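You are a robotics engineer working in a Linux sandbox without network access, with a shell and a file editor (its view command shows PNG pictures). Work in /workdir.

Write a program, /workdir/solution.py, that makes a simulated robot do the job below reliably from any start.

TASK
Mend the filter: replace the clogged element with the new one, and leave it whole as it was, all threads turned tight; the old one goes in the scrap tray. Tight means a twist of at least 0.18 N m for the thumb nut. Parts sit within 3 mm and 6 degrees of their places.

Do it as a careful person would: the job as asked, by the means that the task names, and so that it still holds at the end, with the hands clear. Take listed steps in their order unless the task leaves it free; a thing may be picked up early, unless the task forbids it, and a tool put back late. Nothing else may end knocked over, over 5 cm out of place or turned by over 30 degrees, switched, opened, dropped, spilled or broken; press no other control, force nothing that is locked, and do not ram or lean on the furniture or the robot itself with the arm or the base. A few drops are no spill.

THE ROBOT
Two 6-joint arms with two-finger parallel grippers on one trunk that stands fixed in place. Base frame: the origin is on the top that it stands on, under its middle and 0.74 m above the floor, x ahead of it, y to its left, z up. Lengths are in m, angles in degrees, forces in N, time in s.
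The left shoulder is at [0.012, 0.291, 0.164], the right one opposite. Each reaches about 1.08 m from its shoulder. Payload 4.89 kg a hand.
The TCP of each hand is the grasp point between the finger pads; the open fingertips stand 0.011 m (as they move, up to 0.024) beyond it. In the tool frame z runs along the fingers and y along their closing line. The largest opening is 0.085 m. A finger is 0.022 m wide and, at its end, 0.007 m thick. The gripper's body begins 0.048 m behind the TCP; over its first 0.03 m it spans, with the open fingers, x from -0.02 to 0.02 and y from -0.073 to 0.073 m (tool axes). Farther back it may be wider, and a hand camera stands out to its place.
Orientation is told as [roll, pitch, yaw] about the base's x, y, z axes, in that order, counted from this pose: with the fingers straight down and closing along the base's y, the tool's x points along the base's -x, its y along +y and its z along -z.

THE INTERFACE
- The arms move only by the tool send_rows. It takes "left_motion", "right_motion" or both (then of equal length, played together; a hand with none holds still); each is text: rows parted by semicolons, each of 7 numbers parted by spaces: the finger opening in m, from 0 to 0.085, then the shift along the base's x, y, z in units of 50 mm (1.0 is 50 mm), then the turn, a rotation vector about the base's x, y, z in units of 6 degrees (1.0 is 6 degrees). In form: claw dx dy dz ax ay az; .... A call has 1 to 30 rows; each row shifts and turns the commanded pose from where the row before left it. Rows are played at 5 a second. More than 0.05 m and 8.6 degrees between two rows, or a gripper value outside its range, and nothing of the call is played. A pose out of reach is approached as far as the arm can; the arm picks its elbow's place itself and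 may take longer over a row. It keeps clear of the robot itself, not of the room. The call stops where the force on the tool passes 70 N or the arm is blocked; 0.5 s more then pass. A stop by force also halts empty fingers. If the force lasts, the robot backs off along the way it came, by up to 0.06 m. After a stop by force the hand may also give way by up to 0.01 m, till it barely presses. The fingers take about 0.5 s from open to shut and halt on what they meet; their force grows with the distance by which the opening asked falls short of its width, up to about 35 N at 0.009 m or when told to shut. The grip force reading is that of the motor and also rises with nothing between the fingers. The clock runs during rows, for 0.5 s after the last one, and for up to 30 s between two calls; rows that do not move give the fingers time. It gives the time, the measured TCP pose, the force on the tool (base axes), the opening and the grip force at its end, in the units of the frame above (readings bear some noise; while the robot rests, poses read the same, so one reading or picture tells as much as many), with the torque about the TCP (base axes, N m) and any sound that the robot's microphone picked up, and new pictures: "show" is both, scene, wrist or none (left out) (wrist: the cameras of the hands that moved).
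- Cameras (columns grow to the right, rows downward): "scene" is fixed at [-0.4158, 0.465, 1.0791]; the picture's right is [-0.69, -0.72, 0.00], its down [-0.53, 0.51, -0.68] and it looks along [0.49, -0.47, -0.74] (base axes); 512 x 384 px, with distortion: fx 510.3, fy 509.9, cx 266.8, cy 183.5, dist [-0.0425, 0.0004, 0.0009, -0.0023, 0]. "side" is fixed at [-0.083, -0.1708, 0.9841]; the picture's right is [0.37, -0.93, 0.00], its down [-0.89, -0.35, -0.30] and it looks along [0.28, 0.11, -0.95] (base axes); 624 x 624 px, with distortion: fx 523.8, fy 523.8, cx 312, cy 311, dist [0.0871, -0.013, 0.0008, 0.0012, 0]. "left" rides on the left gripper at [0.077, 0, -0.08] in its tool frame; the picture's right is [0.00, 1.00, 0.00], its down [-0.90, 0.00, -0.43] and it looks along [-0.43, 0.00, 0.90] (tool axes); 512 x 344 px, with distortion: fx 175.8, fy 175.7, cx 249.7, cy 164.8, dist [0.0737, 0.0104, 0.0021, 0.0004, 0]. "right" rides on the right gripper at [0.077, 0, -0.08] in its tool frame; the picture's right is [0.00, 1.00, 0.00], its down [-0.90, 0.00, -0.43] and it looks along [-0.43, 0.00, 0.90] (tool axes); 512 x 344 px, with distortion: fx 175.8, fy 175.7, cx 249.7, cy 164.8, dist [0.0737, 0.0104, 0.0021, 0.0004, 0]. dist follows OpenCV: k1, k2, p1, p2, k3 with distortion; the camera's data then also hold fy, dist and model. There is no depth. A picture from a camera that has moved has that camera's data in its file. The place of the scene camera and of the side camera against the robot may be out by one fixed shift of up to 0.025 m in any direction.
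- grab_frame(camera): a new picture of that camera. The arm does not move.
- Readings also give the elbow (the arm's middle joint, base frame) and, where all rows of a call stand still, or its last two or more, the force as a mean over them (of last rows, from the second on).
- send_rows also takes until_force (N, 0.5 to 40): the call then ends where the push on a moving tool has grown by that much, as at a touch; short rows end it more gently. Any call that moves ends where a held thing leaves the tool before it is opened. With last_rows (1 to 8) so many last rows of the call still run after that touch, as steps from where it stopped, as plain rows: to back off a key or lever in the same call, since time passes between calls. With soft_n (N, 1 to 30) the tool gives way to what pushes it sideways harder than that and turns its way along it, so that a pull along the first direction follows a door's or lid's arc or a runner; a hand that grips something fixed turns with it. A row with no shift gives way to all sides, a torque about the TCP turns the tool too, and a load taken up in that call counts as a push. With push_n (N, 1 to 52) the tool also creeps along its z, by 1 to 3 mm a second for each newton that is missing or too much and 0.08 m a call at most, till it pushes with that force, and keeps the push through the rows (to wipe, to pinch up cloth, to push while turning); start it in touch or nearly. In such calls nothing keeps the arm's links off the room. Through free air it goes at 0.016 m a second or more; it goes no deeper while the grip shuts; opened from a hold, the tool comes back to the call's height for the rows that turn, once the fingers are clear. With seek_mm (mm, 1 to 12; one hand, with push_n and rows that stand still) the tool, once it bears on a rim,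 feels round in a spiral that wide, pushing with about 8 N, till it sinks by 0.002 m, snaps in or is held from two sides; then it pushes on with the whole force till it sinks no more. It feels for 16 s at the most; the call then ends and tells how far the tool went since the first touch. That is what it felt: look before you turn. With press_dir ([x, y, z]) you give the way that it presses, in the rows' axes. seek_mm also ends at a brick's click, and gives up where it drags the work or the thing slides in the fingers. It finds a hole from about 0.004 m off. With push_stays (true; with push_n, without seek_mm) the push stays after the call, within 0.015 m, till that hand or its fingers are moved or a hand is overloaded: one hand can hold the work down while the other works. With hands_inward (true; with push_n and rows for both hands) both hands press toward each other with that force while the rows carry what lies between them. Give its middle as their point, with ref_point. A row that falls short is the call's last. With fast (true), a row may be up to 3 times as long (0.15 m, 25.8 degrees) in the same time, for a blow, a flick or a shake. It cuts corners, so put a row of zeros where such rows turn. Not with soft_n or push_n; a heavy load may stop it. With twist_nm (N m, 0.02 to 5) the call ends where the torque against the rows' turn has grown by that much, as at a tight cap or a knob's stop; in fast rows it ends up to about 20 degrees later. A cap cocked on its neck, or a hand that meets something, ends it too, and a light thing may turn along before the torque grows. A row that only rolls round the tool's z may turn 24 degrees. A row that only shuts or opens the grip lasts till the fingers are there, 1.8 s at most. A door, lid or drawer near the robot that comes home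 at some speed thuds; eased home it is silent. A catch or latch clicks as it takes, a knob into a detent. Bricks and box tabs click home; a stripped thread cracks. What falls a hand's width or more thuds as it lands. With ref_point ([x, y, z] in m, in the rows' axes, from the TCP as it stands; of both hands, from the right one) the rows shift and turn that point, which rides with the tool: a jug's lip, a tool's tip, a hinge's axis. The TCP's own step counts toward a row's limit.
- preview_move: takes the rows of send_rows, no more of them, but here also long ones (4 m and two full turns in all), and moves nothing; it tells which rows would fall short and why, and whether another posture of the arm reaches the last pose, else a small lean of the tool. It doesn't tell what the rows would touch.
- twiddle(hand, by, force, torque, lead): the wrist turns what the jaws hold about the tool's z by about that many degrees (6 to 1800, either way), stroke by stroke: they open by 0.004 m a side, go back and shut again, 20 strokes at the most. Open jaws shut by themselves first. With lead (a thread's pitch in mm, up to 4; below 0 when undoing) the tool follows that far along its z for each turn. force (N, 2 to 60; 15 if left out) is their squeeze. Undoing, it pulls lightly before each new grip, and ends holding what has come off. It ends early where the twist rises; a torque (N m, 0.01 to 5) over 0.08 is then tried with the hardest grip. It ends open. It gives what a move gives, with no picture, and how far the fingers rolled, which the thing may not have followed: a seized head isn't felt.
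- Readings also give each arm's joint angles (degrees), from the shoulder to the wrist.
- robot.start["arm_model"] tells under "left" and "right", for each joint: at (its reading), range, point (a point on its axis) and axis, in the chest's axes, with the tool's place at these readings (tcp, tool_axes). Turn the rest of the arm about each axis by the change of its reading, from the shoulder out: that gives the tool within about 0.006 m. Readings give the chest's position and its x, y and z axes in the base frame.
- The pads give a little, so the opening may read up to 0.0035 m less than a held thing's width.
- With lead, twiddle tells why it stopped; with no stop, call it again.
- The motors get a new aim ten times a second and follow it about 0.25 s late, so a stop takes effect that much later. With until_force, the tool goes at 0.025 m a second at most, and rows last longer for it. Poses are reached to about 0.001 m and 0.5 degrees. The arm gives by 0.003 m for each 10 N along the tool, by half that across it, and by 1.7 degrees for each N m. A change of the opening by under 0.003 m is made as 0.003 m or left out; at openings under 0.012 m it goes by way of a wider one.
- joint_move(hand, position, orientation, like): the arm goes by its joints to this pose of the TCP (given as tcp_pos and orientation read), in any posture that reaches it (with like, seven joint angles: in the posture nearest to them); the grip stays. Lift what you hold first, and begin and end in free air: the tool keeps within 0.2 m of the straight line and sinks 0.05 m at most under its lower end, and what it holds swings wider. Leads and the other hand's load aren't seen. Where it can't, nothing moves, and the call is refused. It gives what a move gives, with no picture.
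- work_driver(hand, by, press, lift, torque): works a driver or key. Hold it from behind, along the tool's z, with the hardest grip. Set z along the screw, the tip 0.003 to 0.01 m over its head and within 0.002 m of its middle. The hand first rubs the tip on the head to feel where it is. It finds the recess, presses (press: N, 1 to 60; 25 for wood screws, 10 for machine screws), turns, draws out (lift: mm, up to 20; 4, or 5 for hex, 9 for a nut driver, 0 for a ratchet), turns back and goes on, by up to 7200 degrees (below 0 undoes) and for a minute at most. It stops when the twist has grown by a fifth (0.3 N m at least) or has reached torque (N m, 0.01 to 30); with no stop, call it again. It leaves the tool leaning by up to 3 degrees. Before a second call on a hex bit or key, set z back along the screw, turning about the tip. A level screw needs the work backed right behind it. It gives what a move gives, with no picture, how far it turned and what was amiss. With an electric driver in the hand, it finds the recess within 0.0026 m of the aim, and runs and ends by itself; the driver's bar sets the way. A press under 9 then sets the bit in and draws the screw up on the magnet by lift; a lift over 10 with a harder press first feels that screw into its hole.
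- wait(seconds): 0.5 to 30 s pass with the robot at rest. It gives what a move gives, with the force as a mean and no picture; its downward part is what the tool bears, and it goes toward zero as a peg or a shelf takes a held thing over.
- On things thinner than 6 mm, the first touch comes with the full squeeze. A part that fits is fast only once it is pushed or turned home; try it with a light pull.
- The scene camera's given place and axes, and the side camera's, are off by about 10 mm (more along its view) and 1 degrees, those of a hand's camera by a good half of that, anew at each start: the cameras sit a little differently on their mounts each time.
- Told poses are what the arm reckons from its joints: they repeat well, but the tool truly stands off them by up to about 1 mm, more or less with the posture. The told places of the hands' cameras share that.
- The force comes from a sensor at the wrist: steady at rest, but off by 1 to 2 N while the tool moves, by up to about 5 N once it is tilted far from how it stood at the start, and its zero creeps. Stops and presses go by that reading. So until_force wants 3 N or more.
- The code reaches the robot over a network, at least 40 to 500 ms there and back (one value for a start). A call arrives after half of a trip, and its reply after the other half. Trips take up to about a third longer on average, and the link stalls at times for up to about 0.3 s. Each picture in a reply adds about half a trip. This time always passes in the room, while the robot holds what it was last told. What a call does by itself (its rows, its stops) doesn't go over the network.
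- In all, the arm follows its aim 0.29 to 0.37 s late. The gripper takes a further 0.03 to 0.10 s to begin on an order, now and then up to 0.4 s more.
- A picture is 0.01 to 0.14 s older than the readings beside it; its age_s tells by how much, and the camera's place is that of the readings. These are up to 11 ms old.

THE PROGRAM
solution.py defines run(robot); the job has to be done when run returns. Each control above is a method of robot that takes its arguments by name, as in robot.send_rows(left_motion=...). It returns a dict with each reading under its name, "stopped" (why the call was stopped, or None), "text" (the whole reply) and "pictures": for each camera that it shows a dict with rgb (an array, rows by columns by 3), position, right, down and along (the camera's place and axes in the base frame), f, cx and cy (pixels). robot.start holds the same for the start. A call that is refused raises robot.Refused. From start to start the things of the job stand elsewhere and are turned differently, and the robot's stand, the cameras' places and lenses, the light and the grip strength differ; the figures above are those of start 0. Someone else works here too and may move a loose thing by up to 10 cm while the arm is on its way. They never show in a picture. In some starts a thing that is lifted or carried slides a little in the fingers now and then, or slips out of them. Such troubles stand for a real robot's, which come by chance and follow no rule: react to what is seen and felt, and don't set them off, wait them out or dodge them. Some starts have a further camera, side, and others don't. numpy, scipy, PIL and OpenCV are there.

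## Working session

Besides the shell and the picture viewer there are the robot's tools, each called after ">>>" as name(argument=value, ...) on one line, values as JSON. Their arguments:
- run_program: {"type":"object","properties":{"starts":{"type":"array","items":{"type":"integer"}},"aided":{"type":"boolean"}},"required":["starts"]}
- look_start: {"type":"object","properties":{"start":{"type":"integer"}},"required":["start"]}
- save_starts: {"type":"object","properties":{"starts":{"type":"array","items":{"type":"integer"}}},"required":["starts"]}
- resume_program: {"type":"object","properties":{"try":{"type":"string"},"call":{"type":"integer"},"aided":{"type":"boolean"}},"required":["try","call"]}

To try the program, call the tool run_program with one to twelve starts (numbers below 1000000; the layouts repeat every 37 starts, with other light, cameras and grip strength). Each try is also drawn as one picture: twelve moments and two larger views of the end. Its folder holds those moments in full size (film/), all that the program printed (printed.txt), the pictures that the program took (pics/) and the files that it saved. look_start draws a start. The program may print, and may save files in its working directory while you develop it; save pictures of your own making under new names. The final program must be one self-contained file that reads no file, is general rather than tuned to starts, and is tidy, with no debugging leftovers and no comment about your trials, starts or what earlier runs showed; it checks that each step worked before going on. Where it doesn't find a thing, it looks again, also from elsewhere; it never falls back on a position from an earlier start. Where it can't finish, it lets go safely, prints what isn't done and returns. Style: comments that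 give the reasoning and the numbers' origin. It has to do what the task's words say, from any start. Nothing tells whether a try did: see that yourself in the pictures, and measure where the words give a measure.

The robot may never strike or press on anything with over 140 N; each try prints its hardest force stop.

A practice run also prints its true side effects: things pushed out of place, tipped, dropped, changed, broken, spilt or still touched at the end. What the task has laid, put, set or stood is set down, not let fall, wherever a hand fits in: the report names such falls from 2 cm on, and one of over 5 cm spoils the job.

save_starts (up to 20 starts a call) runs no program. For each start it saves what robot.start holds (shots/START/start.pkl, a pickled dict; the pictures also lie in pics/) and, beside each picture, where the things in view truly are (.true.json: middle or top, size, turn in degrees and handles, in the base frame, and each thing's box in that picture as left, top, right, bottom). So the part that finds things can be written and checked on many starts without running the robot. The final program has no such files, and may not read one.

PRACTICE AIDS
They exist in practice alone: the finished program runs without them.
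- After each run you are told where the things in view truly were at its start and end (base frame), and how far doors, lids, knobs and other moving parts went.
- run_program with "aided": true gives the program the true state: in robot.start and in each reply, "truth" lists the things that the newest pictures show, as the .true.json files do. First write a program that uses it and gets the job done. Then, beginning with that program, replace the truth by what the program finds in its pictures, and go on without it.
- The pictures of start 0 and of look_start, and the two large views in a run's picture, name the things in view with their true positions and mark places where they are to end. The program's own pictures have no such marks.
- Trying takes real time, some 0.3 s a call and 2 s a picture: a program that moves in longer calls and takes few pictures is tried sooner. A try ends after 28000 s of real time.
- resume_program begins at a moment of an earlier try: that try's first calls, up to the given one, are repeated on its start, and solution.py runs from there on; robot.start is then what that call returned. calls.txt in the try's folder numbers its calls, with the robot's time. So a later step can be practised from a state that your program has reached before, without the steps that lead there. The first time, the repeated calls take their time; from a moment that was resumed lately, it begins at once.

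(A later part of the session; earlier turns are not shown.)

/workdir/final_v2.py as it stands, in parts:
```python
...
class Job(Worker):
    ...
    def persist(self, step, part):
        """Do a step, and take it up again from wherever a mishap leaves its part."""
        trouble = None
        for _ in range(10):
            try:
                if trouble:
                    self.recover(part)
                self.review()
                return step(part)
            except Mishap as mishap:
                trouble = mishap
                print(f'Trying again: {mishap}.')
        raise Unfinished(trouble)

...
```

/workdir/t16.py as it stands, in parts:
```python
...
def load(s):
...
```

```bash
cd /workdir && ls runs/047_start196 runs/047_start196/film; ls runs/047_start196/pics | head -100; cut -c1-230 runs/047_start196/calls.txt | head -120
```

```text
runs/047_start196:
calls.txt
film
film.png
pics
printed.txt
solution.py

runs/047_start196/film:
00_0s.png
01_48s.png
02_77s.png
03_118s.png
04_148s.png
05_208s.png
06_261s.png
07_369s.png
08_467s.png
09_643s.png
10_755s.png
11_846s.png
000_left.json
000_left.png
000_right.json
000_right.png
000_scene.json
000_scene.png
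000_side.json
000_side.png
003_left.json
003_left.png
007_right.json
007_right.png
009_left.json
009_left.png
010_right.json
010_right.png
016_right.json
016_right.png
019_right.json
019_right.png
022_right.json
022_right.png
025_right.json
025_right.png
027_right.json
027_right.png
030_right.json
030_right.png
032_right.json
032_right.png
035_right.json
035_right.png
045_left.json
045_left.png
049_left.json
049_left.png
052_left.json
052_left.png
055_left.json
055_left.png
057_left.json
057_left.png
060_left.json
060_left.png
062_left.json
062_left.png
064_left.json
064_left.png
072_left.json
072_left.png
166_left.json
166_left.png
169_left.json
169_left.png
182_left.json
182_left.png
184_left.json
184_left.png
198_left.json
198_left.png
200_left.json
200_left.png
209_left.json
209_left.png
211_left.json
211_left.png
213_left.json
213_left.png
224_left.json
224_left.png
227_left.json
227_left.png
229_left.json
229_left.png
231_left.json
231_left.png
255_right.json
255_right.png
257_right.json
257_right.png
259_right.json
259_right.png
268_left.json
268_left.png
274_left.json
274_left.png
285_left.json
285_left.png
287_left.json
287_left.png
289_left.json
289_left.png
291_left.json
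291_left.png
313_right.json
313_right.png
315_right.json
315_right.png
318_right.json
318_right.png
1 5.5 s send_rows
2 5.6 s grab_frame
3 7.4 s send_rows
4 12.9 s send_rows
5 13.0 s grab_frame
6 14.8 s send_rows
7 14.9 s grab_frame
8 15.1 s grab_frame
9 23.3 s send_rows
10 24.2 s send_rows
11 25.3 s send_rows
12 27.9 s send_rows
13 28.0 s grab_frame
14 33.0 s send_rows
15 33.1 s grab_frame
16 34.2 s send_rows
17 35.7 s send_rows
18 35.8 s grab_frame
19 38.8 s send_rows
20 39.0 s grab_frame
21 42.2 s send_rows
22 42.3 s grab_frame
23 48.0 s send_rows
24 48.1 s grab_frame
25 50.1 s send_rows
26 50.2 s grab_frame
27 53.1 s send_rows
28 53.2 s grab_frame
29 57.2 s send_rows
30 64.0 s send_rows
31 65.0 s send_rows
32 71.8 s send_rows
33 73.0 s send_rows
34 74.1 s send_rows
35 76.8 s send_rows
36 76.9 s grab_frame
37 82.2 s send_rows
38 82.3 s grab_frame
39 83.3 s send_rows
40 84.9 s send_rows
41 85.0 s grab_frame
42 88.2 s send_rows
43 88.3 s grab_frame
44 91.5 s send_rows
45 91.6 s grab_frame
46 97.3 s send_rows
47 97.4 s grab_frame
48 99.4 s send_rows
49 99.5 s grab_frame
50 102.2 s send_rows
51 102.3 s grab_frame
52 104.1 s send_rows
53 106.9 s send_rows
54 109.2 s send_rows
55 110.1 s send_rows
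56 112.8 s send_rows
57 113.0 s grab_frame
58 114.4 s send_rows
59 115.5 s send_rows
60 118.1 s send_rows
61 119.0 s send_rows
62 121.5 s send_rows
63 122.7 s send_rows
64 124.6 s send_rows
65 126.1 s send_rows
66 128.2 s send_rows
67 129.4 s send_rows
68 131.3 s send_rows
69 132.8 s send_rows
70 134.8 s send_rows
71 136.2 s send_rows
72 138.1 s send_rows
73 139.6 s send_rows
74 141.6 s send_rows
75 142.7 s send_rows
76 144.6 s send_rows
77 146.1 s send_rows
78 148.1 s send_rows
79 149.3 s send_rows
80 151.2 s send_rows
81 152.7 s send_rows
82 154.7 s send_rows
83 155.8 s send_rows
84 157.8 s send_rows
85 158.9 s send_rows
86 160.9 s send_rows
87 162.0 s send_rows
88 163.9 s send_rows
89 165.0 s send_rows
90 166.9 s send_rows
91 168.1 s send_rows
92 170.0 s send_rows
93 171.5 s send_rows
94 173.4 s send_rows
95 174.6 s send_rows
96 176.5 s send_rows
97 177.6 s send_rows
98 179.5 s send_rows
99 180.7 s send_rows
100 182.6 s send_rows
101 184.2 s send_rows
102 186.1 s send_rows
103 187.2 s send_rows
104 189.1 s send_rows
105 190.2 s send_rows
106 192.2 s send_rows
107 193.7 s send_rows
108 196.4 s send_rows
109 198.4 s send_rows
110 200.4 s send_rows
111 201.5 s send_rows
112 203.4 s send_rows
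113 204.5 s send_rows
114 205.4 s send_rows
115 206.6 s send_rows
116 208.5 s send_rows
117 209.6 s send_rows
118 211.5 s send_rows
119 212.6 s send_rows
120 213.6 s send_rows
```

View /workdir/runs/047_start196/film.png

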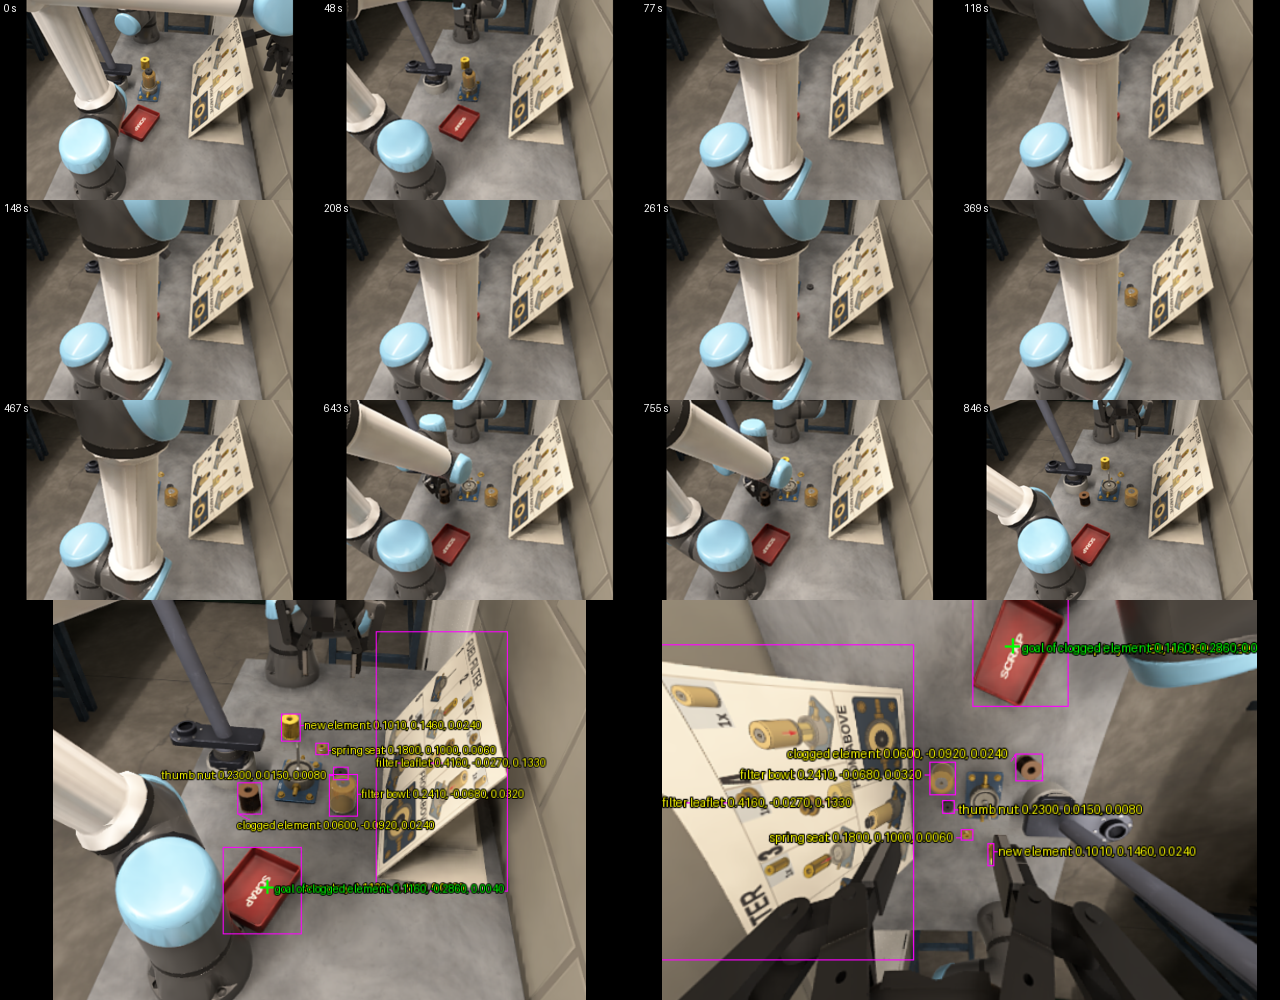

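```bash
cd /workdir && cat mont.py; ls runs/047_start196/pics | grep png | tail -n +44 | tr '\n' ' '; sed -n 160,330p runs/047_start196/calls.txt | awk '{printf "%s:%s:%s ", $1,$2,substr($4,1,4)}'
```

```text
import sys,cv2,numpy as np,os
# usage: mont.py out cols scale [crop x0,y0,x1,y1|-] files...
out,cols,sc,crop=sys.argv[1],int(sys.argv[2]),float(sys.argv[3]),sys.argv[4]
ims=[]
for f in sys.argv[5:]:
    im=cv2.imread(f)
    if crop!='-':
        x0,y0,x1,y1=map(int,crop.split(',')); im=im[y0:y1,x0:x1]
    im=cv2.resize(im,None,fx=sc,fy=sc,interpolation=cv2.INTER_CUBIC if sc>1 else cv2.INTER_AREA)
    cv2.putText(im,os.path.basename(f)[:-4],(3,14),0,0.5,(0,255,0),1); ims.append(im)
h=max(i.shape[0] for i in ims); w=max(i.shape[1] for i in ims)
ims=[cv2.copyMakeBorder(i,0,h-i.shape[0],0,w-i.shape[1],cv2.BORDER_CONSTANT) for i in ims]
while len(ims)%cols: ims.append(ims[0]*0)
cv2.imwrite(out,np.vstack([np.hstack(ims[i:i+cols]) for i in range(0,len(ims),cols)]))
285_left.png 287_left.png 289_left.png 291_left.png 313_right.png 315_right.png 318_right.png 321_right.png 334_right.png 336_right.png 338_right.png 340_right.png 343_right.png 356_right.png 358_right.png 360_right.png 362_right.png 365_right.png 378_right.png 380_right.png 382_right.png 384_right.png 387_right.png 400_right.png 402_right.png 404_right.png 406_right.png 409_right.png 422_right.png 424_right.png 426_right.png 428_right.png 431_right.png 444_right.png 446_right.png 448_right.png 450_right.png 453_right.png 466_right.png 468_right.png 470_right.png 472_right.png 475_right.png 160:286.4:send 161:290.0:send 162:292.7:send 163:293.8:send 164:295.5:send 165:296.9:send 166:297.0:grab 167:301.6:send 168:301.7:grab 169:303.4:send 170:306.1:send 171:307.1:send 172:310.6:send 173:311.7:send 174:316.4:send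 175:320.3:send 176:320.4:grab 177:322.7:send 178:322.8:grab 179:324.5:send 180:324.6:grab 181:326.0:send 182:327.5:send 183:334.8:send 184:337.6:send 185:338.8:send 186:339.9:send 187:341.6:send 188:342.6:send 189:344.7:send 190:344.8:grab 191:347.0:send 192:347.1:grab 193:349.7:send 194:349.8:grab 195:353.7:send 196:353.8:grab 197:362.1:send 198:369.0:send 199:369.9:send 200:376.7:send 201:377.9:send 202:378.0:prev 203:378.1:prev 204:379.0:send 205:384.9:send 206:385.8:send 207:389.6:send 208:391.3:send 209:392.8:send 210:400.0:send 211:401.1:send 212:403.9:send 213:405.4:send 214:407.1:send 215:408.7:send 216:412.7:send 217:412.8:grab 218:416.2:send 219:416.3:grab 220:419.5:send 221:419.6:grab 222:424.6:send 223:431.4:send 224:432.3:send 225:439.0:send 226:440.1:send 227:441.1:send 228:444.9:send 229:445.0:grab 230:446.0:send 231:449.5:send 232:451.2:send 233:452.8:send 234:456.1:send 235:456.2:grab 236:457.9:send 237:459.4:send 238:466.8:send 239:469.7:send 240:470.8:send 241:471.9:send 242:473.6:send 243:475.2:send 244:477.5:send 245:477.6:grab 246:479.9:send 247:479.9:grab 248:482.6:send 249:482.7:grab 250:486.5:send 251:486.6:grab 252:494.0:send 253:500.9:send 254:501.8:send 255:508.5:send 256:509.6:send 257:509.8:prev 258:509.9:prev 259:510.8:send 260:516.2:send 261:517.1:send 262:520.8:send 263:522.7:send 264:524.2:send 265:531.2:send 266:534.1:send 267:535.2:send 268:537.0:send 269:538.0:send 270:542.7:send 271:542.8:grab 272:546.0:send 273:546.1:grab 274:549.5:send 275:549.6:grab 276:552.6:send 277:557.4:send 278:557.5:grab 279:558.5:send 280:562.0:send 281:563.8:send 282:565.3:send 283:566.9:send 284:569.1:send 285:571.8:send 286:572.9:send 287:574.6:send 288:576.2:send 289:579.0:send 290:579.1:grab 291:582.3:send 292:582.4:grab 293:585.8:send 294:585.9:grab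 295:590.6:send 296:590.7:grab 297:593.2:send 298:596.6:send 299:596.7:grab 300:597.7:send 301:601.2:send 302:603.0:send 303:604.5:send 304:606.1:send 305:607.5:send 306:610.1:send 307:611.2:send 308:612.9:send 309:614.4:send 310:617.2:send 311:617.3:grab 312:620.5:send 313:620.6:grab 314:624.0:send 315:624.1:grab 316:628.5:send 317:628.6:grab 318:631.1:send 319:634.4:send 320:634.5:grab 321:635.6:send 322:639.1:send 323:641.0:send 324:642.6:send 325:644.2:send 326:645.5:send 327:648.2:send 328:649.3:send 329:651.0:send 330:652.6:send 
```

```bash
cd /workdir && P=runs/047_start196/pics; python3 mont.py v/m.png 3 0.85 - $P/200_left.png $P/209_left.png $P/211_left.png $P/213_left.png $P/224_left.png $P/231_left.png $P/268_left.png $P/274_left.png $P/285_left.png $P/291_left.png $P/318_right.png $P/321_right.png; for n in 209_left 211_left 213_left 224_left 231_left 268_left 274_left 285_left; do python3 -c "
import json;d=json.load(open('$P/$n.json'));print('$n',d['position'],d['along'])"; done
```

```text
209_left [0.2006, -0.1269, 0.1688] [-0.3295, -0.2789, -0.902]
211_left [0.1864, -0.1971, 0.1697] [-0.3288, -0.2784, -0.9024]
213_left [0.1758, -0.2073, 0.1698] [-0.33, -0.2788, -0.9019]
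224_left [0.0232, 0.1612, 0.1684] [0.1431, -0.4032, -0.9038]
231_left [0.2376, -0.0007, 0.3599] [-0.4312, 0.0021, -0.9023]
268_left [0.1336, -0.0486, 0.1787] [-0.3286, -0.2712, -0.9046]
274_left [0.1753, -0.2075, 0.1702] [-0.3278, -0.2763, -0.9035]
285_left [0.0222, 0.1606, 0.1681] [0.1497, -0.4026, -0.903]
```

View /workdir/v/m.png

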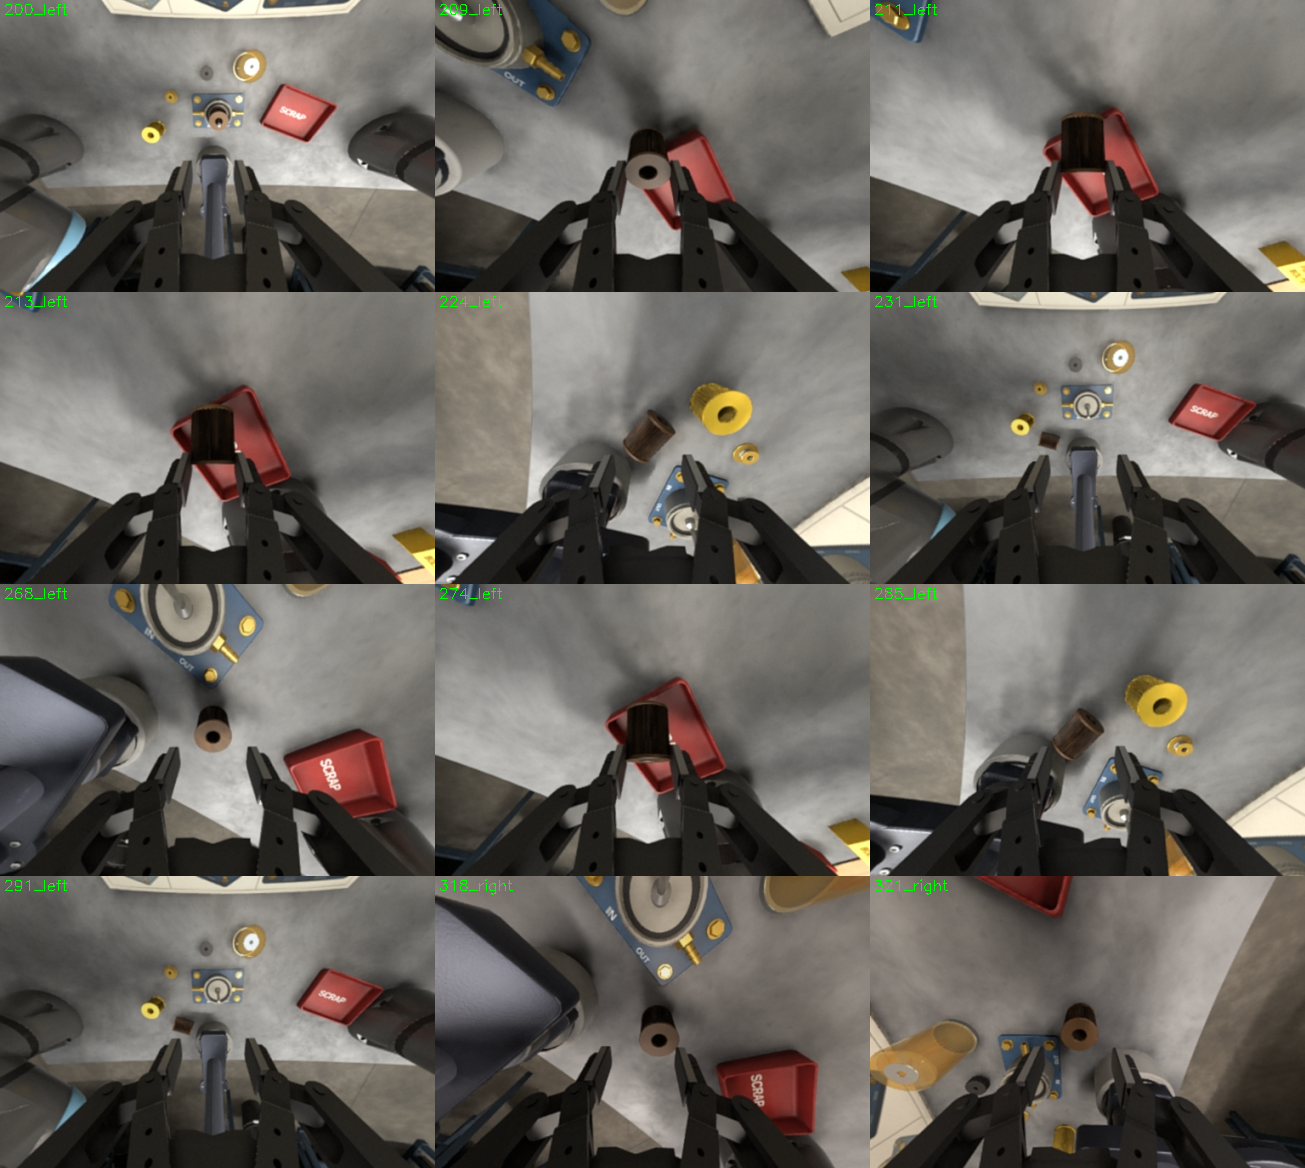

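```bash
cd /workdir && python3 - <<'E'
import json,glob,numpy as np
for r in ['047_start193','047_start194','047_start195','047_start197']:
    for f in sorted(glob.glob(f'runs/{r}/pics/*.json')):
        d=json.load(open(f))
        if abs(d['position'][2]-0.169)<0.0015: print(f,d['position'])
E
```

```text
runs/047_start193/pics/210_right.json [0.1797, -0.2034, 0.1699]
runs/047_start194/pics/217_left.json [0.1088, -0.1624, 0.1686]
runs/047_start195/pics/320_right.json [0.1612, -0.2338, 0.17]
runs/047_start197/pics/211_left.json [0.1767, -0.1895, 0.1695]
```

```bash
cd /workdir && cat src/c_hand.py; cat src/e_dev.py; cat rs.sh; cat f_carry.py | tail -40
```

```text
# ---------------------------------------------------------------------------------------------
# One arm
# ---------------------------------------------------------------------------------------------


class Unfinished(Exception):
    """The job cannot go on."""


class Mishap(Unfinished):
    """A step went wrong, but may be tried again once its part has been found."""


class Hand:
    """Drives one arm to absolute poses, and keeps its latest readings."""

    def __init__(self, robot, name):
        self.robot, self.name = robot, name
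        self.side = 1 if name == 'left' else -1
        self.note(robot.start)
        self.aim = self.pose.copy()     # the commanded pose, from which rows count
        self.grip = 0.085               # the opening asked
        self.load = None
        self.camera = Camera()

    def note(self, reply):
        self.pose = np.r_[reply[f'{self.name}_tcp_pos'], reply[f'{self.name}_orientation']]
        # Yaw is told within one turn; the first and last joints say which turn it is.
        joints = reply[f'{self.name}_joint angles']
        self.pose[5] += 360 * round((self.side * (joints[6] - joints[0]) - self.pose[5]) / 360)
        self.force = np.array(reply[f'{self.name}_wrist_force'])
        self.twist = reply[f'{self.name}_torque'][2]
        self.opening = reply[f'{self.name}_opening']

    def rows(self, path, step, turn):
        rows = []
        for a, b in zip(path, path[1:]):
            spin = Rotation.from_matrix(tool_axes(b) @ tool_axes(a).T).magnitude()
            spin = max(np.degrees(spin), abs(b[5] - a[5]))
            count = max(np.linalg.norm(b[:3] - a[:3]) / step, spin / turn, 1)
            poses = np.linspace(a, b, int(np.ceil(count - 1e-6)) + 1)
            for p, q in zip(poses, poses[1:]):
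                twist = Rotation.from_matrix(tool_axes(q) @ tool_axes(p).T).as_rotvec(degrees=True)
                values = [self.grip, *(q[:3] - p[:3]) / 0.05, *twist / 6]
                rows.append(' '.join(f'{value:.5f}' for value in values))
        return rows

    def move(self, *path, grip=None, step=0.04, turn=8, still=0, free=True, **options):
        """Go through the poses. Returns why the move was stopped, or None.

        `free` says that nothing holds the tool off its aim at the end.
        """
        if grip is not None:
            self.grip = grip
        path = [self.aim, *(path or [self.aim])]
        path += path[-1:] * still
        rows = self.rows(path, step, turn)
        for first in range(0, len(rows), 30):
            motion = {f'{self.name}_motion': ';'.join(rows[first:first + 30])}
            reply = self.robot.send_rows(**motion, **options)
            self.note(reply)
            if reply['stopped']:
                break
        error = self.pose - path[-1]
        dev_move(self, reply, path[-1], options)
        short = np.abs(error[:3]).max() > (0.004 if free else 0.012) or abs(error[5]) > 8
        why = reply['stopped'] or ('it fell short' if short else None)
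        # After a stop or a push the robot takes the pose that it has come to as its new aim.
        self.aim = (self.pose if why or 'push_n' in options else path[-1]).copy()
        if free and not why:
            # Its aim also drifts a little; part of the error is only the joints' dead band.
            self.aim[:3] += error[:3] - 0.6 * np.clip(error[:3], -0.001, 0.001)
            self.aim[3:] += np.where(np.abs(error[3:]) > 0.7, error[3:], 0)
        # The fingers are asked to shut 8 mm past a load, so they tell when it has gone.
        if self.load and (self.opening < self.grip + 0.003 or 'left the tool' in reply['text']):
            part, self.load = self.load.part, None
            raise Mishap(f'the {part.name} has left the fingers')
        return why

    def go(self, *path, **options):
        """A move through free air, which has to arrive."""
        why = self.move(*path, **options)
        if why and np.linalg.norm(self.pose[:3] - path[-1][:3]) < 0.015:
            why = self.move(path[-1], still=1)
        if why:
            raise Mishap(f'the {self.name} arm did not get where it was sent: {why}')

    def lower(self, pose, force=4):
        """Go down gently to a pose, or to a touch before that. Returns whether it touched."""
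        step = 0.002 if self.aim[2] - pose[2] < 0.035 else 0.004
        return self.move(pose, step=step, until_force=force) is not None

    def at(self, xy=None, z=None, yaw=None):
        """The present aim with the given parts replaced."""
        pitch = 5 * round(self.aim[4] / 5)  # it is asked in such steps; a stop leaves it a bit off
        return pose_at(self.aim[:2] if xy is None else xy, self.aim[2] if z is None else z,
                       self.aim[5] if yaw is None else yaw, pitch)

        self.move(grip=min(opening, 0.085), free=False)

    def look(self):
        reply = self.robot.grab_frame(camera=self.name)
        dev_truth(reply)
        view = View(self.camera, reply['pictures'][self.name])
        for *point, radius in np.concatenate(finger_balls(self.opening)):
            middle = self.pose[:3] + tool_axes(self.pose) @ point
            view.blank(view.clear, circle(middle, middle - view.position, radius + 0.004))
        dev_view(view, reply)
        return view

    def reaches(self, pose):
        """Whether the robot, which knows its own links best, can get round its mast to a pose."""
        ahead = [pose_at([0.17, end[1]], 0.2, end[5]) for end in (self.aim, pose)]
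        rows = ';'.join(self.rows([self.aim, *ahead, lifted(pose, 0.05), pose], 0.2, 60))
        return 'fall short' not in self.robot.preview_move(**{f'{self.name}_motion': rows})['text']


LOG = open('log.txt', 'w')
def say(*a):
    print(*a, file=LOG, flush=True)
def dbg(*a):
    print(*a, file=LOG, flush=True)
def mm(v): return np.round(np.asarray(v) * 1000, 1).tolist()
NAMES = {'thumb nut': NUT, 'filter bowl': BOWL, 'spring seat': SEAT, 'new element': NEW, 'clogged element': OLD}
def dev_truth(reply):
    for t in reply.get('truth', []):
        if t['name'] in NAMES:
            dbg('        true', t['name'], t.get('centre'), t.get('yaw'), t.get('tilt'))
def dev_move(h, rd, goal, options):
    ex = [l[:150] for l in rd['text'].split('\n') if not l.startswith(('t:', 'left_', 'right_', 'chest', 'head pan', 'left joints', 'right joints'))]
    dbg('   ', h.name[0], rd['t'], mm(h.pose[:3]), h.pose[3:].round(1).tolist(), 'err', mm((h.pose - goal)[:3]), 'F', h.force.tolist(), 'Tz', rd[h.name + '_torque'][2], 'op', h.opening, options or '', *ex)
    if rd['stopped'] and not ('until_force' in options or 'twist_nm' in options or 'seek_mm' in options) or 'heard' in rd['text']:
        print('   !', rd['t'], mm(h.pose[:3]), *ex)

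import pickle, copy
SHOTS = []
def dev_view(view, reply):
    view.truth = reply.get('truth')
def dev_examine(job, part, xy, views, kind='close'):
    b = job.bench
    SHOTS.append(dict(kind=kind, part=part.name, xy=xy.copy(), bare=job.bare, card=b.card, tray=b.tray, plate=b.plate.copy(), lies={p.name: l.copy() for p, l in b.lies.items()},
                      views=[dict(picture=v.picture, mount=v.camera.mount.copy(), grey=v.camera.grey, clear=v.clear, changed=v.changed, truth=v.truth) for v in views]))
import os
FAULTS = None   # set by a test build
def dev_event(job, what, part):
    if not FAULTS:
        return
    faults = FAULTS.get((what, part.name))
    if not faults:
        return
    fault = faults.pop(0)
    hand = job.hand
    say('FAULT', what, part.name, fault); print('FAULT', what, part.name, fault)
    if fault[0] == 'aside':
        hand.go(hand.at(hand.aim[:2] + fault[1]), still=1)
    if fault[0] == 'tilt':
        here = hand.at()
        poses = [pose_at(here[:2], here[2] + up, yaw, fault[1]) for up in (0.0, 0.01, 0.02, 0.03, 0.05) for yaw in -hand.side * np.arange(60, 241, 20)]
        room = np.minimum(job.room(hand, poses, hand.opening, hand.load), 0.012)
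        job.travel(poses[room.argmax()])
    hand.robot.send_rows(**{hand.name + '_motion': f'{min(hand.opening + 0.008, 0.085)} 0 0 0 0 0 0;' * 4 + f'{min(hand.opening + 0.008, 0.085)} 0 0 0 0 0 0'})
    hand.set_grip(hand.grip)
def dev_save():
    pickle.dump(SHOTS, open('shots.pkl', 'wb'))
#!/bin/bash
# recovery summary: only the tail of failed runs
for d in /workdir/runs/$1*; do if ! grep -q "^Done" $d/printed.txt; then echo "== $(basename $d)"; grep -h "^FAULT\|^MISHAP\|^examine\|^search\|^set right\|^review\|^wiggled\|^tray True\|^stand" $d/log.txt | uniq | tail -${2:-12} | cut -c1-130; fi; done

_r = np.random.default_rng(int(os.getcwd().split('start')[-1]) + SEED)
_go, _drops = Hand.go, {}
def _faulty(self, *path, **options):
    if self.load and options.get('step') == 0.02 and _drops.get(self.load.part, 0) < 2 and _r.random() < RATE:
        _drops[self.load.part] = _drops.get(self.load.part, 0) + 1
        poses = between(self.aim, *path)
        _go(self, *bends(poses[:_r.integers(2, len(poses) + 1)])[1:], step=0.02)
        say('FAULT', self.load.part.name, mm(self.pose[:3])); print('FAULT', self.load.part.name, mm(self.pose[:3]))
        self.robot.send_rows(**{self.name + '_motion': ';'.join([f'{min(self.opening + 0.008, 0.085)} 0 0 0 0 0 0'] * 5)})
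        self.set_grip(self.grip)
    return _go(self, *path, **options)
Hand.go = _faulty
```

```bash
cd /workdir && P=runs/047_start196/pics; python3 mont.py v/m.png 3 1.8 140,100,380,320 $P/209_left.png $P/211_left.png $P/274_left.png runs/047_start194/pics/217_left.png runs/047_start197/pics/211_left.png runs/047_start193/pics/210_right.png
```

```text
(no output)
```

View /workdir/v/m.png

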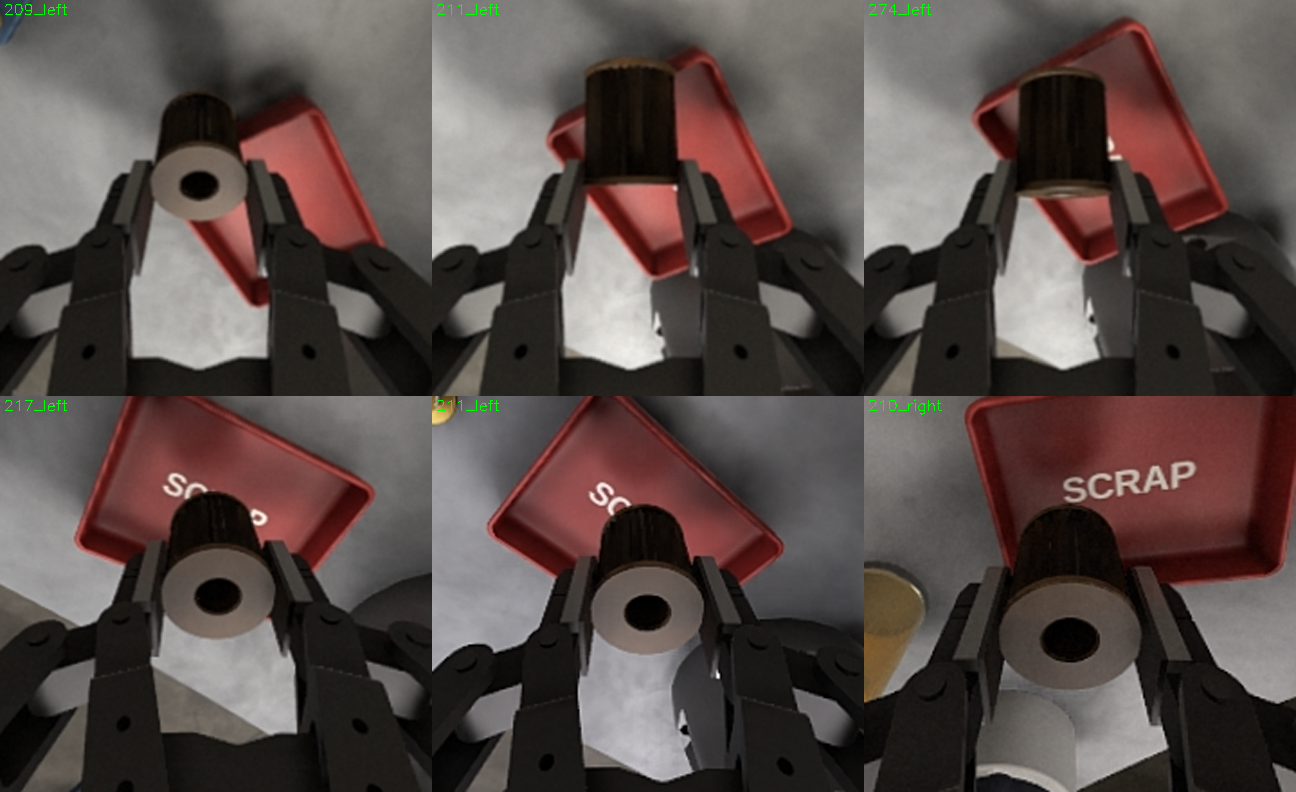

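```bash
cd /workdir && cat > solution.py <<'E'
def run(robot):
    print({k: v for k, v in robot.start.items() if k in ('t', 'left_tcp_pos', 'left_opening', 'left_wrist_force', 'left_gripper_force')})
    r = robot.grab_frame(camera='left')
    s = robot.grab_frame(camera='scene')
    for t in r.get('truth', []) + s.get('truth', []):
        if 'tray' in t['name'] or 'clog' in t['name']:
            print({k: v for k, v in t.items() if k != 'box'})
E
grep -h "^stand" runs/*/log.txt | awk '{v=$NF; n=$2; if (v>3 || v<-3) print n, $(NF-1), v}' | sort -k1,1 -k3,3n | awk '{printf "%s:%s(%s) ", $1,$3,substr($2,1,1)}'; echo; grep -h "^stand" runs/*/log.txt | awk '{print $2}' | sort | uniq -c
```

```text
bowl:3.5(T) bowl:4.2(T) bowl:8.9(T) bowl:12.0(T) bowl:13.1(T) bowl:14.6(T) bowl:14.9(T) bowl:15.6(T) bowl:18.3(T) clogged:4.7(T) clogged:11.0(T) clogged:14.9(T) new:13.0(T) new:13.1(T) new:14.2(T) 
    148 bowl
    110 clogged
     12 new
    122 spring
    136 thumb
```

>>> resume_program(try="047_start196", call=174, aided=true)

```text
start 196: the program ran to its end; ended at 317 s after 2 calls; force stops 0; side effects: ff worn is still touched; picture: runs/048_start196/film.png
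truly, at the start (base frame, m): new element middle [0.101, 0.146, 0.024], turned 67.0 degrees; spring seat middle [0.145, -0.01, 0.086], turned -90.0 degrees; filter bowl middle [0.145, -0.01, 0.064], turned -90.0 degrees; thumb nut middle [0.145, -0.01, 0.104], turned -90.0 degrees; clogged element middle [0.145, -0.01, 0.056], turned -90.0 degrees; scrap tray top [0.137, -0.191, 0.004], turned -112.0 degrees; filter leaflet middle [0.416, -0.027, 0.133], turned -91.0 degrees
truly, at the end (base frame, m): new element middle [0.101, 0.146, 0.024], turned 67.0 degrees; spring seat middle [0.18, 0.1, 0.006], turned -40.0 degrees; filter bowl middle [0.241, -0.068, 0.032], turned -90.0 degrees; thumb nut middle [0.23, 0.015, 0.008], turned -39.0 degrees; clogged element middle [0.145, -0.01, 0.131], turned -96.0 degrees; scrap tray top [0.137, -0.191, 0.004], turned -112.0 degrees; scrap tray middle [0.137, -0.191, 0.013], turned -112.0 degrees; filter leaflet middle [0.416, -0.027, 0.133], turned -91.0 degrees
{'t': 316.4, 'left_tcp_pos': [0.1441, -0.0101, 0.1718], 'left_wrist_force': [1.2, -0.2, -0.5], 'left_opening': 0.0387, 'left_gripper_force': 18.8}
{'name': 'clogged element', 'centre': [0.145, -0.01, 0.131], 'size': [0.04, 0.04, 0.048], 'yaw': -96.0, 'tilt': 0, 'foot_top_z': [0.107, 0.155]}
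{'name': 'scrap tray', 'top': [0.137, -0.191, 0.004], 'size': [0.118, 0.088], 'yaw': -112.0}
{'name': 'scrap tray', 'centre': [0.137, -0.191, 0.013], 'size': [0.13, 0.1, 0.026], 'yaw': -112.0, 'tilt': 0, 'foot_top_z': [0.0, 0.026]}
{'name': 'clogged element', 'centre': [0.145, -0.01, 0.131], 'size': [0.04, 0.04, 0.048], 'yaw': -96.0, 'tilt': 0, 'foot_top_z': [0.107, 0.155]}
{'name': 'scrap tray', 'top': [0.137, -0.191, 0.004], 'size': [0.118, 0.088], 'yaw': -112.0}
{'name': 'scrap tray', 'centre': [0.137, -0.191, 0.013], 'size': [0.13, 0.1, 0.026], 'yaw': -112.0, 'tilt': 0, 'foot_top_z': [0.0, 0.026]}
```

>>> resume_program(try="047_start196", call=175, aided=true)

```text
start 196: the program ran to its end; ended at 321 s after 2 calls; force stops 0; side effects: ff worn is still touched; picture: runs/049_start196/film.png
truly, at the start (base frame, m): new element middle [0.101, 0.146, 0.024], turned 67.0 degrees; spring seat middle [0.145, -0.01, 0.086], turned -90.0 degrees; filter bowl middle [0.145, -0.01, 0.064], turned -90.0 degrees; thumb nut middle [0.145, -0.01, 0.104], turned -90.0 degrees; clogged element middle [0.145, -0.01, 0.056], turned -90.0 degrees; scrap tray top [0.137, -0.191, 0.004], turned -112.0 degrees; filter leaflet middle [0.416, -0.027, 0.133], turned -91.0 degrees
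truly, at the end (base frame, m): new element middle [0.101, 0.146, 0.024], turned 67.0 degrees; filter bowl middle [0.241, -0.068, 0.032], turned -90.0 degrees; thumb nut middle [0.23, 0.015, 0.008], turned -39.0 degrees; clogged element middle [0.143, -0.175, 0.048], turned -96.0 degrees; scrap tray top [0.123, -0.257, 0.004], turned -111.0 degrees; scrap tray middle [0.123, -0.257, 0.013], turned -111.0 degrees; filter leaflet middle [0.416, -0.027, 0.133], turned -91.0 degrees
{'t': 320.3, 'left_tcp_pos': [0.1411, -0.1771, 0.0892], 'left_wrist_force': [0.8, 0.4, -0.3], 'left_opening': 0.0387, 'left_gripper_force': 18.9}
{'name': 'clogged element', 'centre': [0.143, -0.175, 0.048], 'size': [0.04, 0.04, 0.048], 'yaw': -96.0, 'tilt': 4, 'foot_top_z': [0.022, 0.074]}
{'name': 'scrap tray', 'top': [0.123, -0.257, 0.004], 'size': [0.118, 0.088], 'yaw': -111.0}
{'name': 'scrap tray', 'centre': [0.123, -0.257, 0.013], 'size': [0.13, 0.1, 0.026], 'yaw': -111.0, 'tilt': 0, 'foot_top_z': [0.0, 0.026]}
{'name': 'clogged element', 'centre': [0.143, -0.175, 0.048], 'size': [0.04, 0.04, 0.048], 'yaw': -96.0, 'tilt': 4, 'foot_top_z': [0.022, 0.074]}
{'name': 'scrap tray', 'top': [0.123, -0.257, 0.004], 'size': [0.118, 0.088], 'yaw': -111.0}
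{'name': 'scrap tray', 'centre': [0.123, -0.257, 0.013], 'size': [0.13, 0.1, 0.026], 'yaw': -111.0, 'tilt': 0, 'foot_top_z': [0.0, 0.026]}
```

```bash
cd /workdir && cp final_v2.py solution.py && grep -H "^tray True" runs/*/log.txt | cut -c1-100; echo; grep -H "^review" runs/*/log.txt | cut -c1-120 | head -20; echo; for f in runs/04[3-7]*/printed.txt; do if grep -q Trying $f; then echo "$f: $(grep Trying $f | sed 's/Trying again: //' | uniq -c | tr -s ' \n' ' ' | cut -c1-200)"; fi; done; grep -n "CARRY" src/*.py
```

```text
runs/032_start23/log.txt:tray True [7.5, -10.8] 0.91
runs/041_start10/log.txt:tray True [0.7, -15.3] 0.85
runs/041_start24/log.txt:tray True [-1.5, -17.1] 0.7
runs/042_start10/log.txt:tray True [0.3, -15.0] 0.85

runs/029_start12/log.txt:review clogged element [54.2, 54.9] [157.8, -6.7] 0.39
runs/029_start4/log.txt:review thumb nut [180.5, -6.4] [115.2, -217.3] 0.58
runs/030_start13/log.txt:review thumb nut [85.9, 116.0] [143.9, 45.3] 0.63
runs/030_start14/log.txt:review new element [31.1, 120.8] [30.3, 120.1] 0.4
runs/030_start16/log.txt:review thumb nut [242.0, 32.0] [251.1, 86.8] 0.71
runs/030_start21/log.txt:review thumb nut [-1.3, -139.9] [144.0, 35.4] 0.58
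runs/031_start22/log.txt:review spring seat [148.3, 135.7] [148.5, 46.6] 0.33
runs/031_start23/log.txt:review new element [15.7, 128.6] [23.9, 116.9] 0.19
runs/031_start23/log.txt:review new element [15.7, 128.6] [18.6, 117.4] 0.4
runs/031_start23/log.txt:review new element [15.7, 128.6] [130.6, -68.4] 0.19
runs/031_start23/log.txt:review new element [15.7, 128.6] [153.2, -8.5] 0.34
runs/031_start23/log.txt:review new element [15.7, 128.6] [75.3, -113.2] 0.38
runs/031_start23/log.txt:review spring seat [143.2, -116.3] [72.1, -120.5] 0.97
runs/031_start26/log.txt:review new element [22.8, 118.0] [14.1, 116.7] 0.24
runs/031_start26/log.txt:review new element [22.8, 118.0] [30.7, 105.4] 0.4
runs/031_start26/log.txt:review new element [22.8, 118.0] [13.9, 117.0] 0.24
runs/032_start23/log.txt:review new element [15.6, 128.3] [20.7, 120.0] 0.27
runs/032_start23/log.txt:review new element [15.6, 128.3] [13.8, 118.0] 0.62
runs/032_start23/log.txt:review new element [15.6, 128.3] [139.0, -36.8] 0.23
runs/032_start23/log.txt:review new element [15.6, 128.3] [153.0, -9.0] 0.35

runs/043_start170/printed.txt:  1 the thumb nut does not stand where it should. 
runs/043_start171/printed.txt:  1 the spring seat does not stand where it should. 
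runs/043_start174/printed.txt:  1 the spring seat does not go home. 
runs/043_start176/printed.txt:  1 the spring seat has left the fingers. 1 the bowl does not stand where it should. 
runs/043_start177/printed.txt:  1 the new element does not stand where it should. 1 the bowl does not go home. 
runs/043_start179/printed.txt:  1 the clogged element has left the fingers. 1 the new element does not go home. 1 the thumb nut has left the fingers. 
runs/043_start180/printed.txt:  1 the new element does not stand where it should. 
runs/044_start182/printed.txt:  1 the new element does not stand where it should. 
runs/044_start183/printed.txt:  1 the bowl has left the fingers. 1 the new element does not stand where it should. 
runs/044_start185/printed.txt:  1 the thumb nut does not stand where it should. 
runs/044_start186/printed.txt:  1 the thumb nut does not stand where it should. 
runs/044_start187/printed.txt:  1 the new element does not stand where it should. 3 the bowl does not go home. 
runs/046_start174/printed.txt:  1 the new element does not go home. 
runs/046_start177/printed.txt:  1 the new element does not stand where it should. 
runs/046_start187/printed.txt:  1 the bowl does not go home. 
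runs/047_start196/printed.txt:  2 the clogged element was not felt to stand. 8 the right arm has no room at the tray. 
runs/047_start200/printed.txt:  1 the spring seat does not stand where it should. 
src/a_geom.py:61:CARRY = 0.015       # the clearance at which a part is carried over the bench and past things
src/a_geom.py:131:    return grip_height(part, STUD_TOP + CARRY + part.height)
src/d_job.py:96:        margin = CARRY if hand.load else AMPLE
src/d_job.py:424:        goal = lifted(hand.at(), CARRY)
src/d_job.py:462:                self.travel(lifted(place, CARRY))
src/d_job.py:525:        self.travel(lifted(pose, CARRY))
src/d_job.py:669:            self.travel(lifted(pose, TRAY_RIM - TRAY_FLOOR + CARRY))
```

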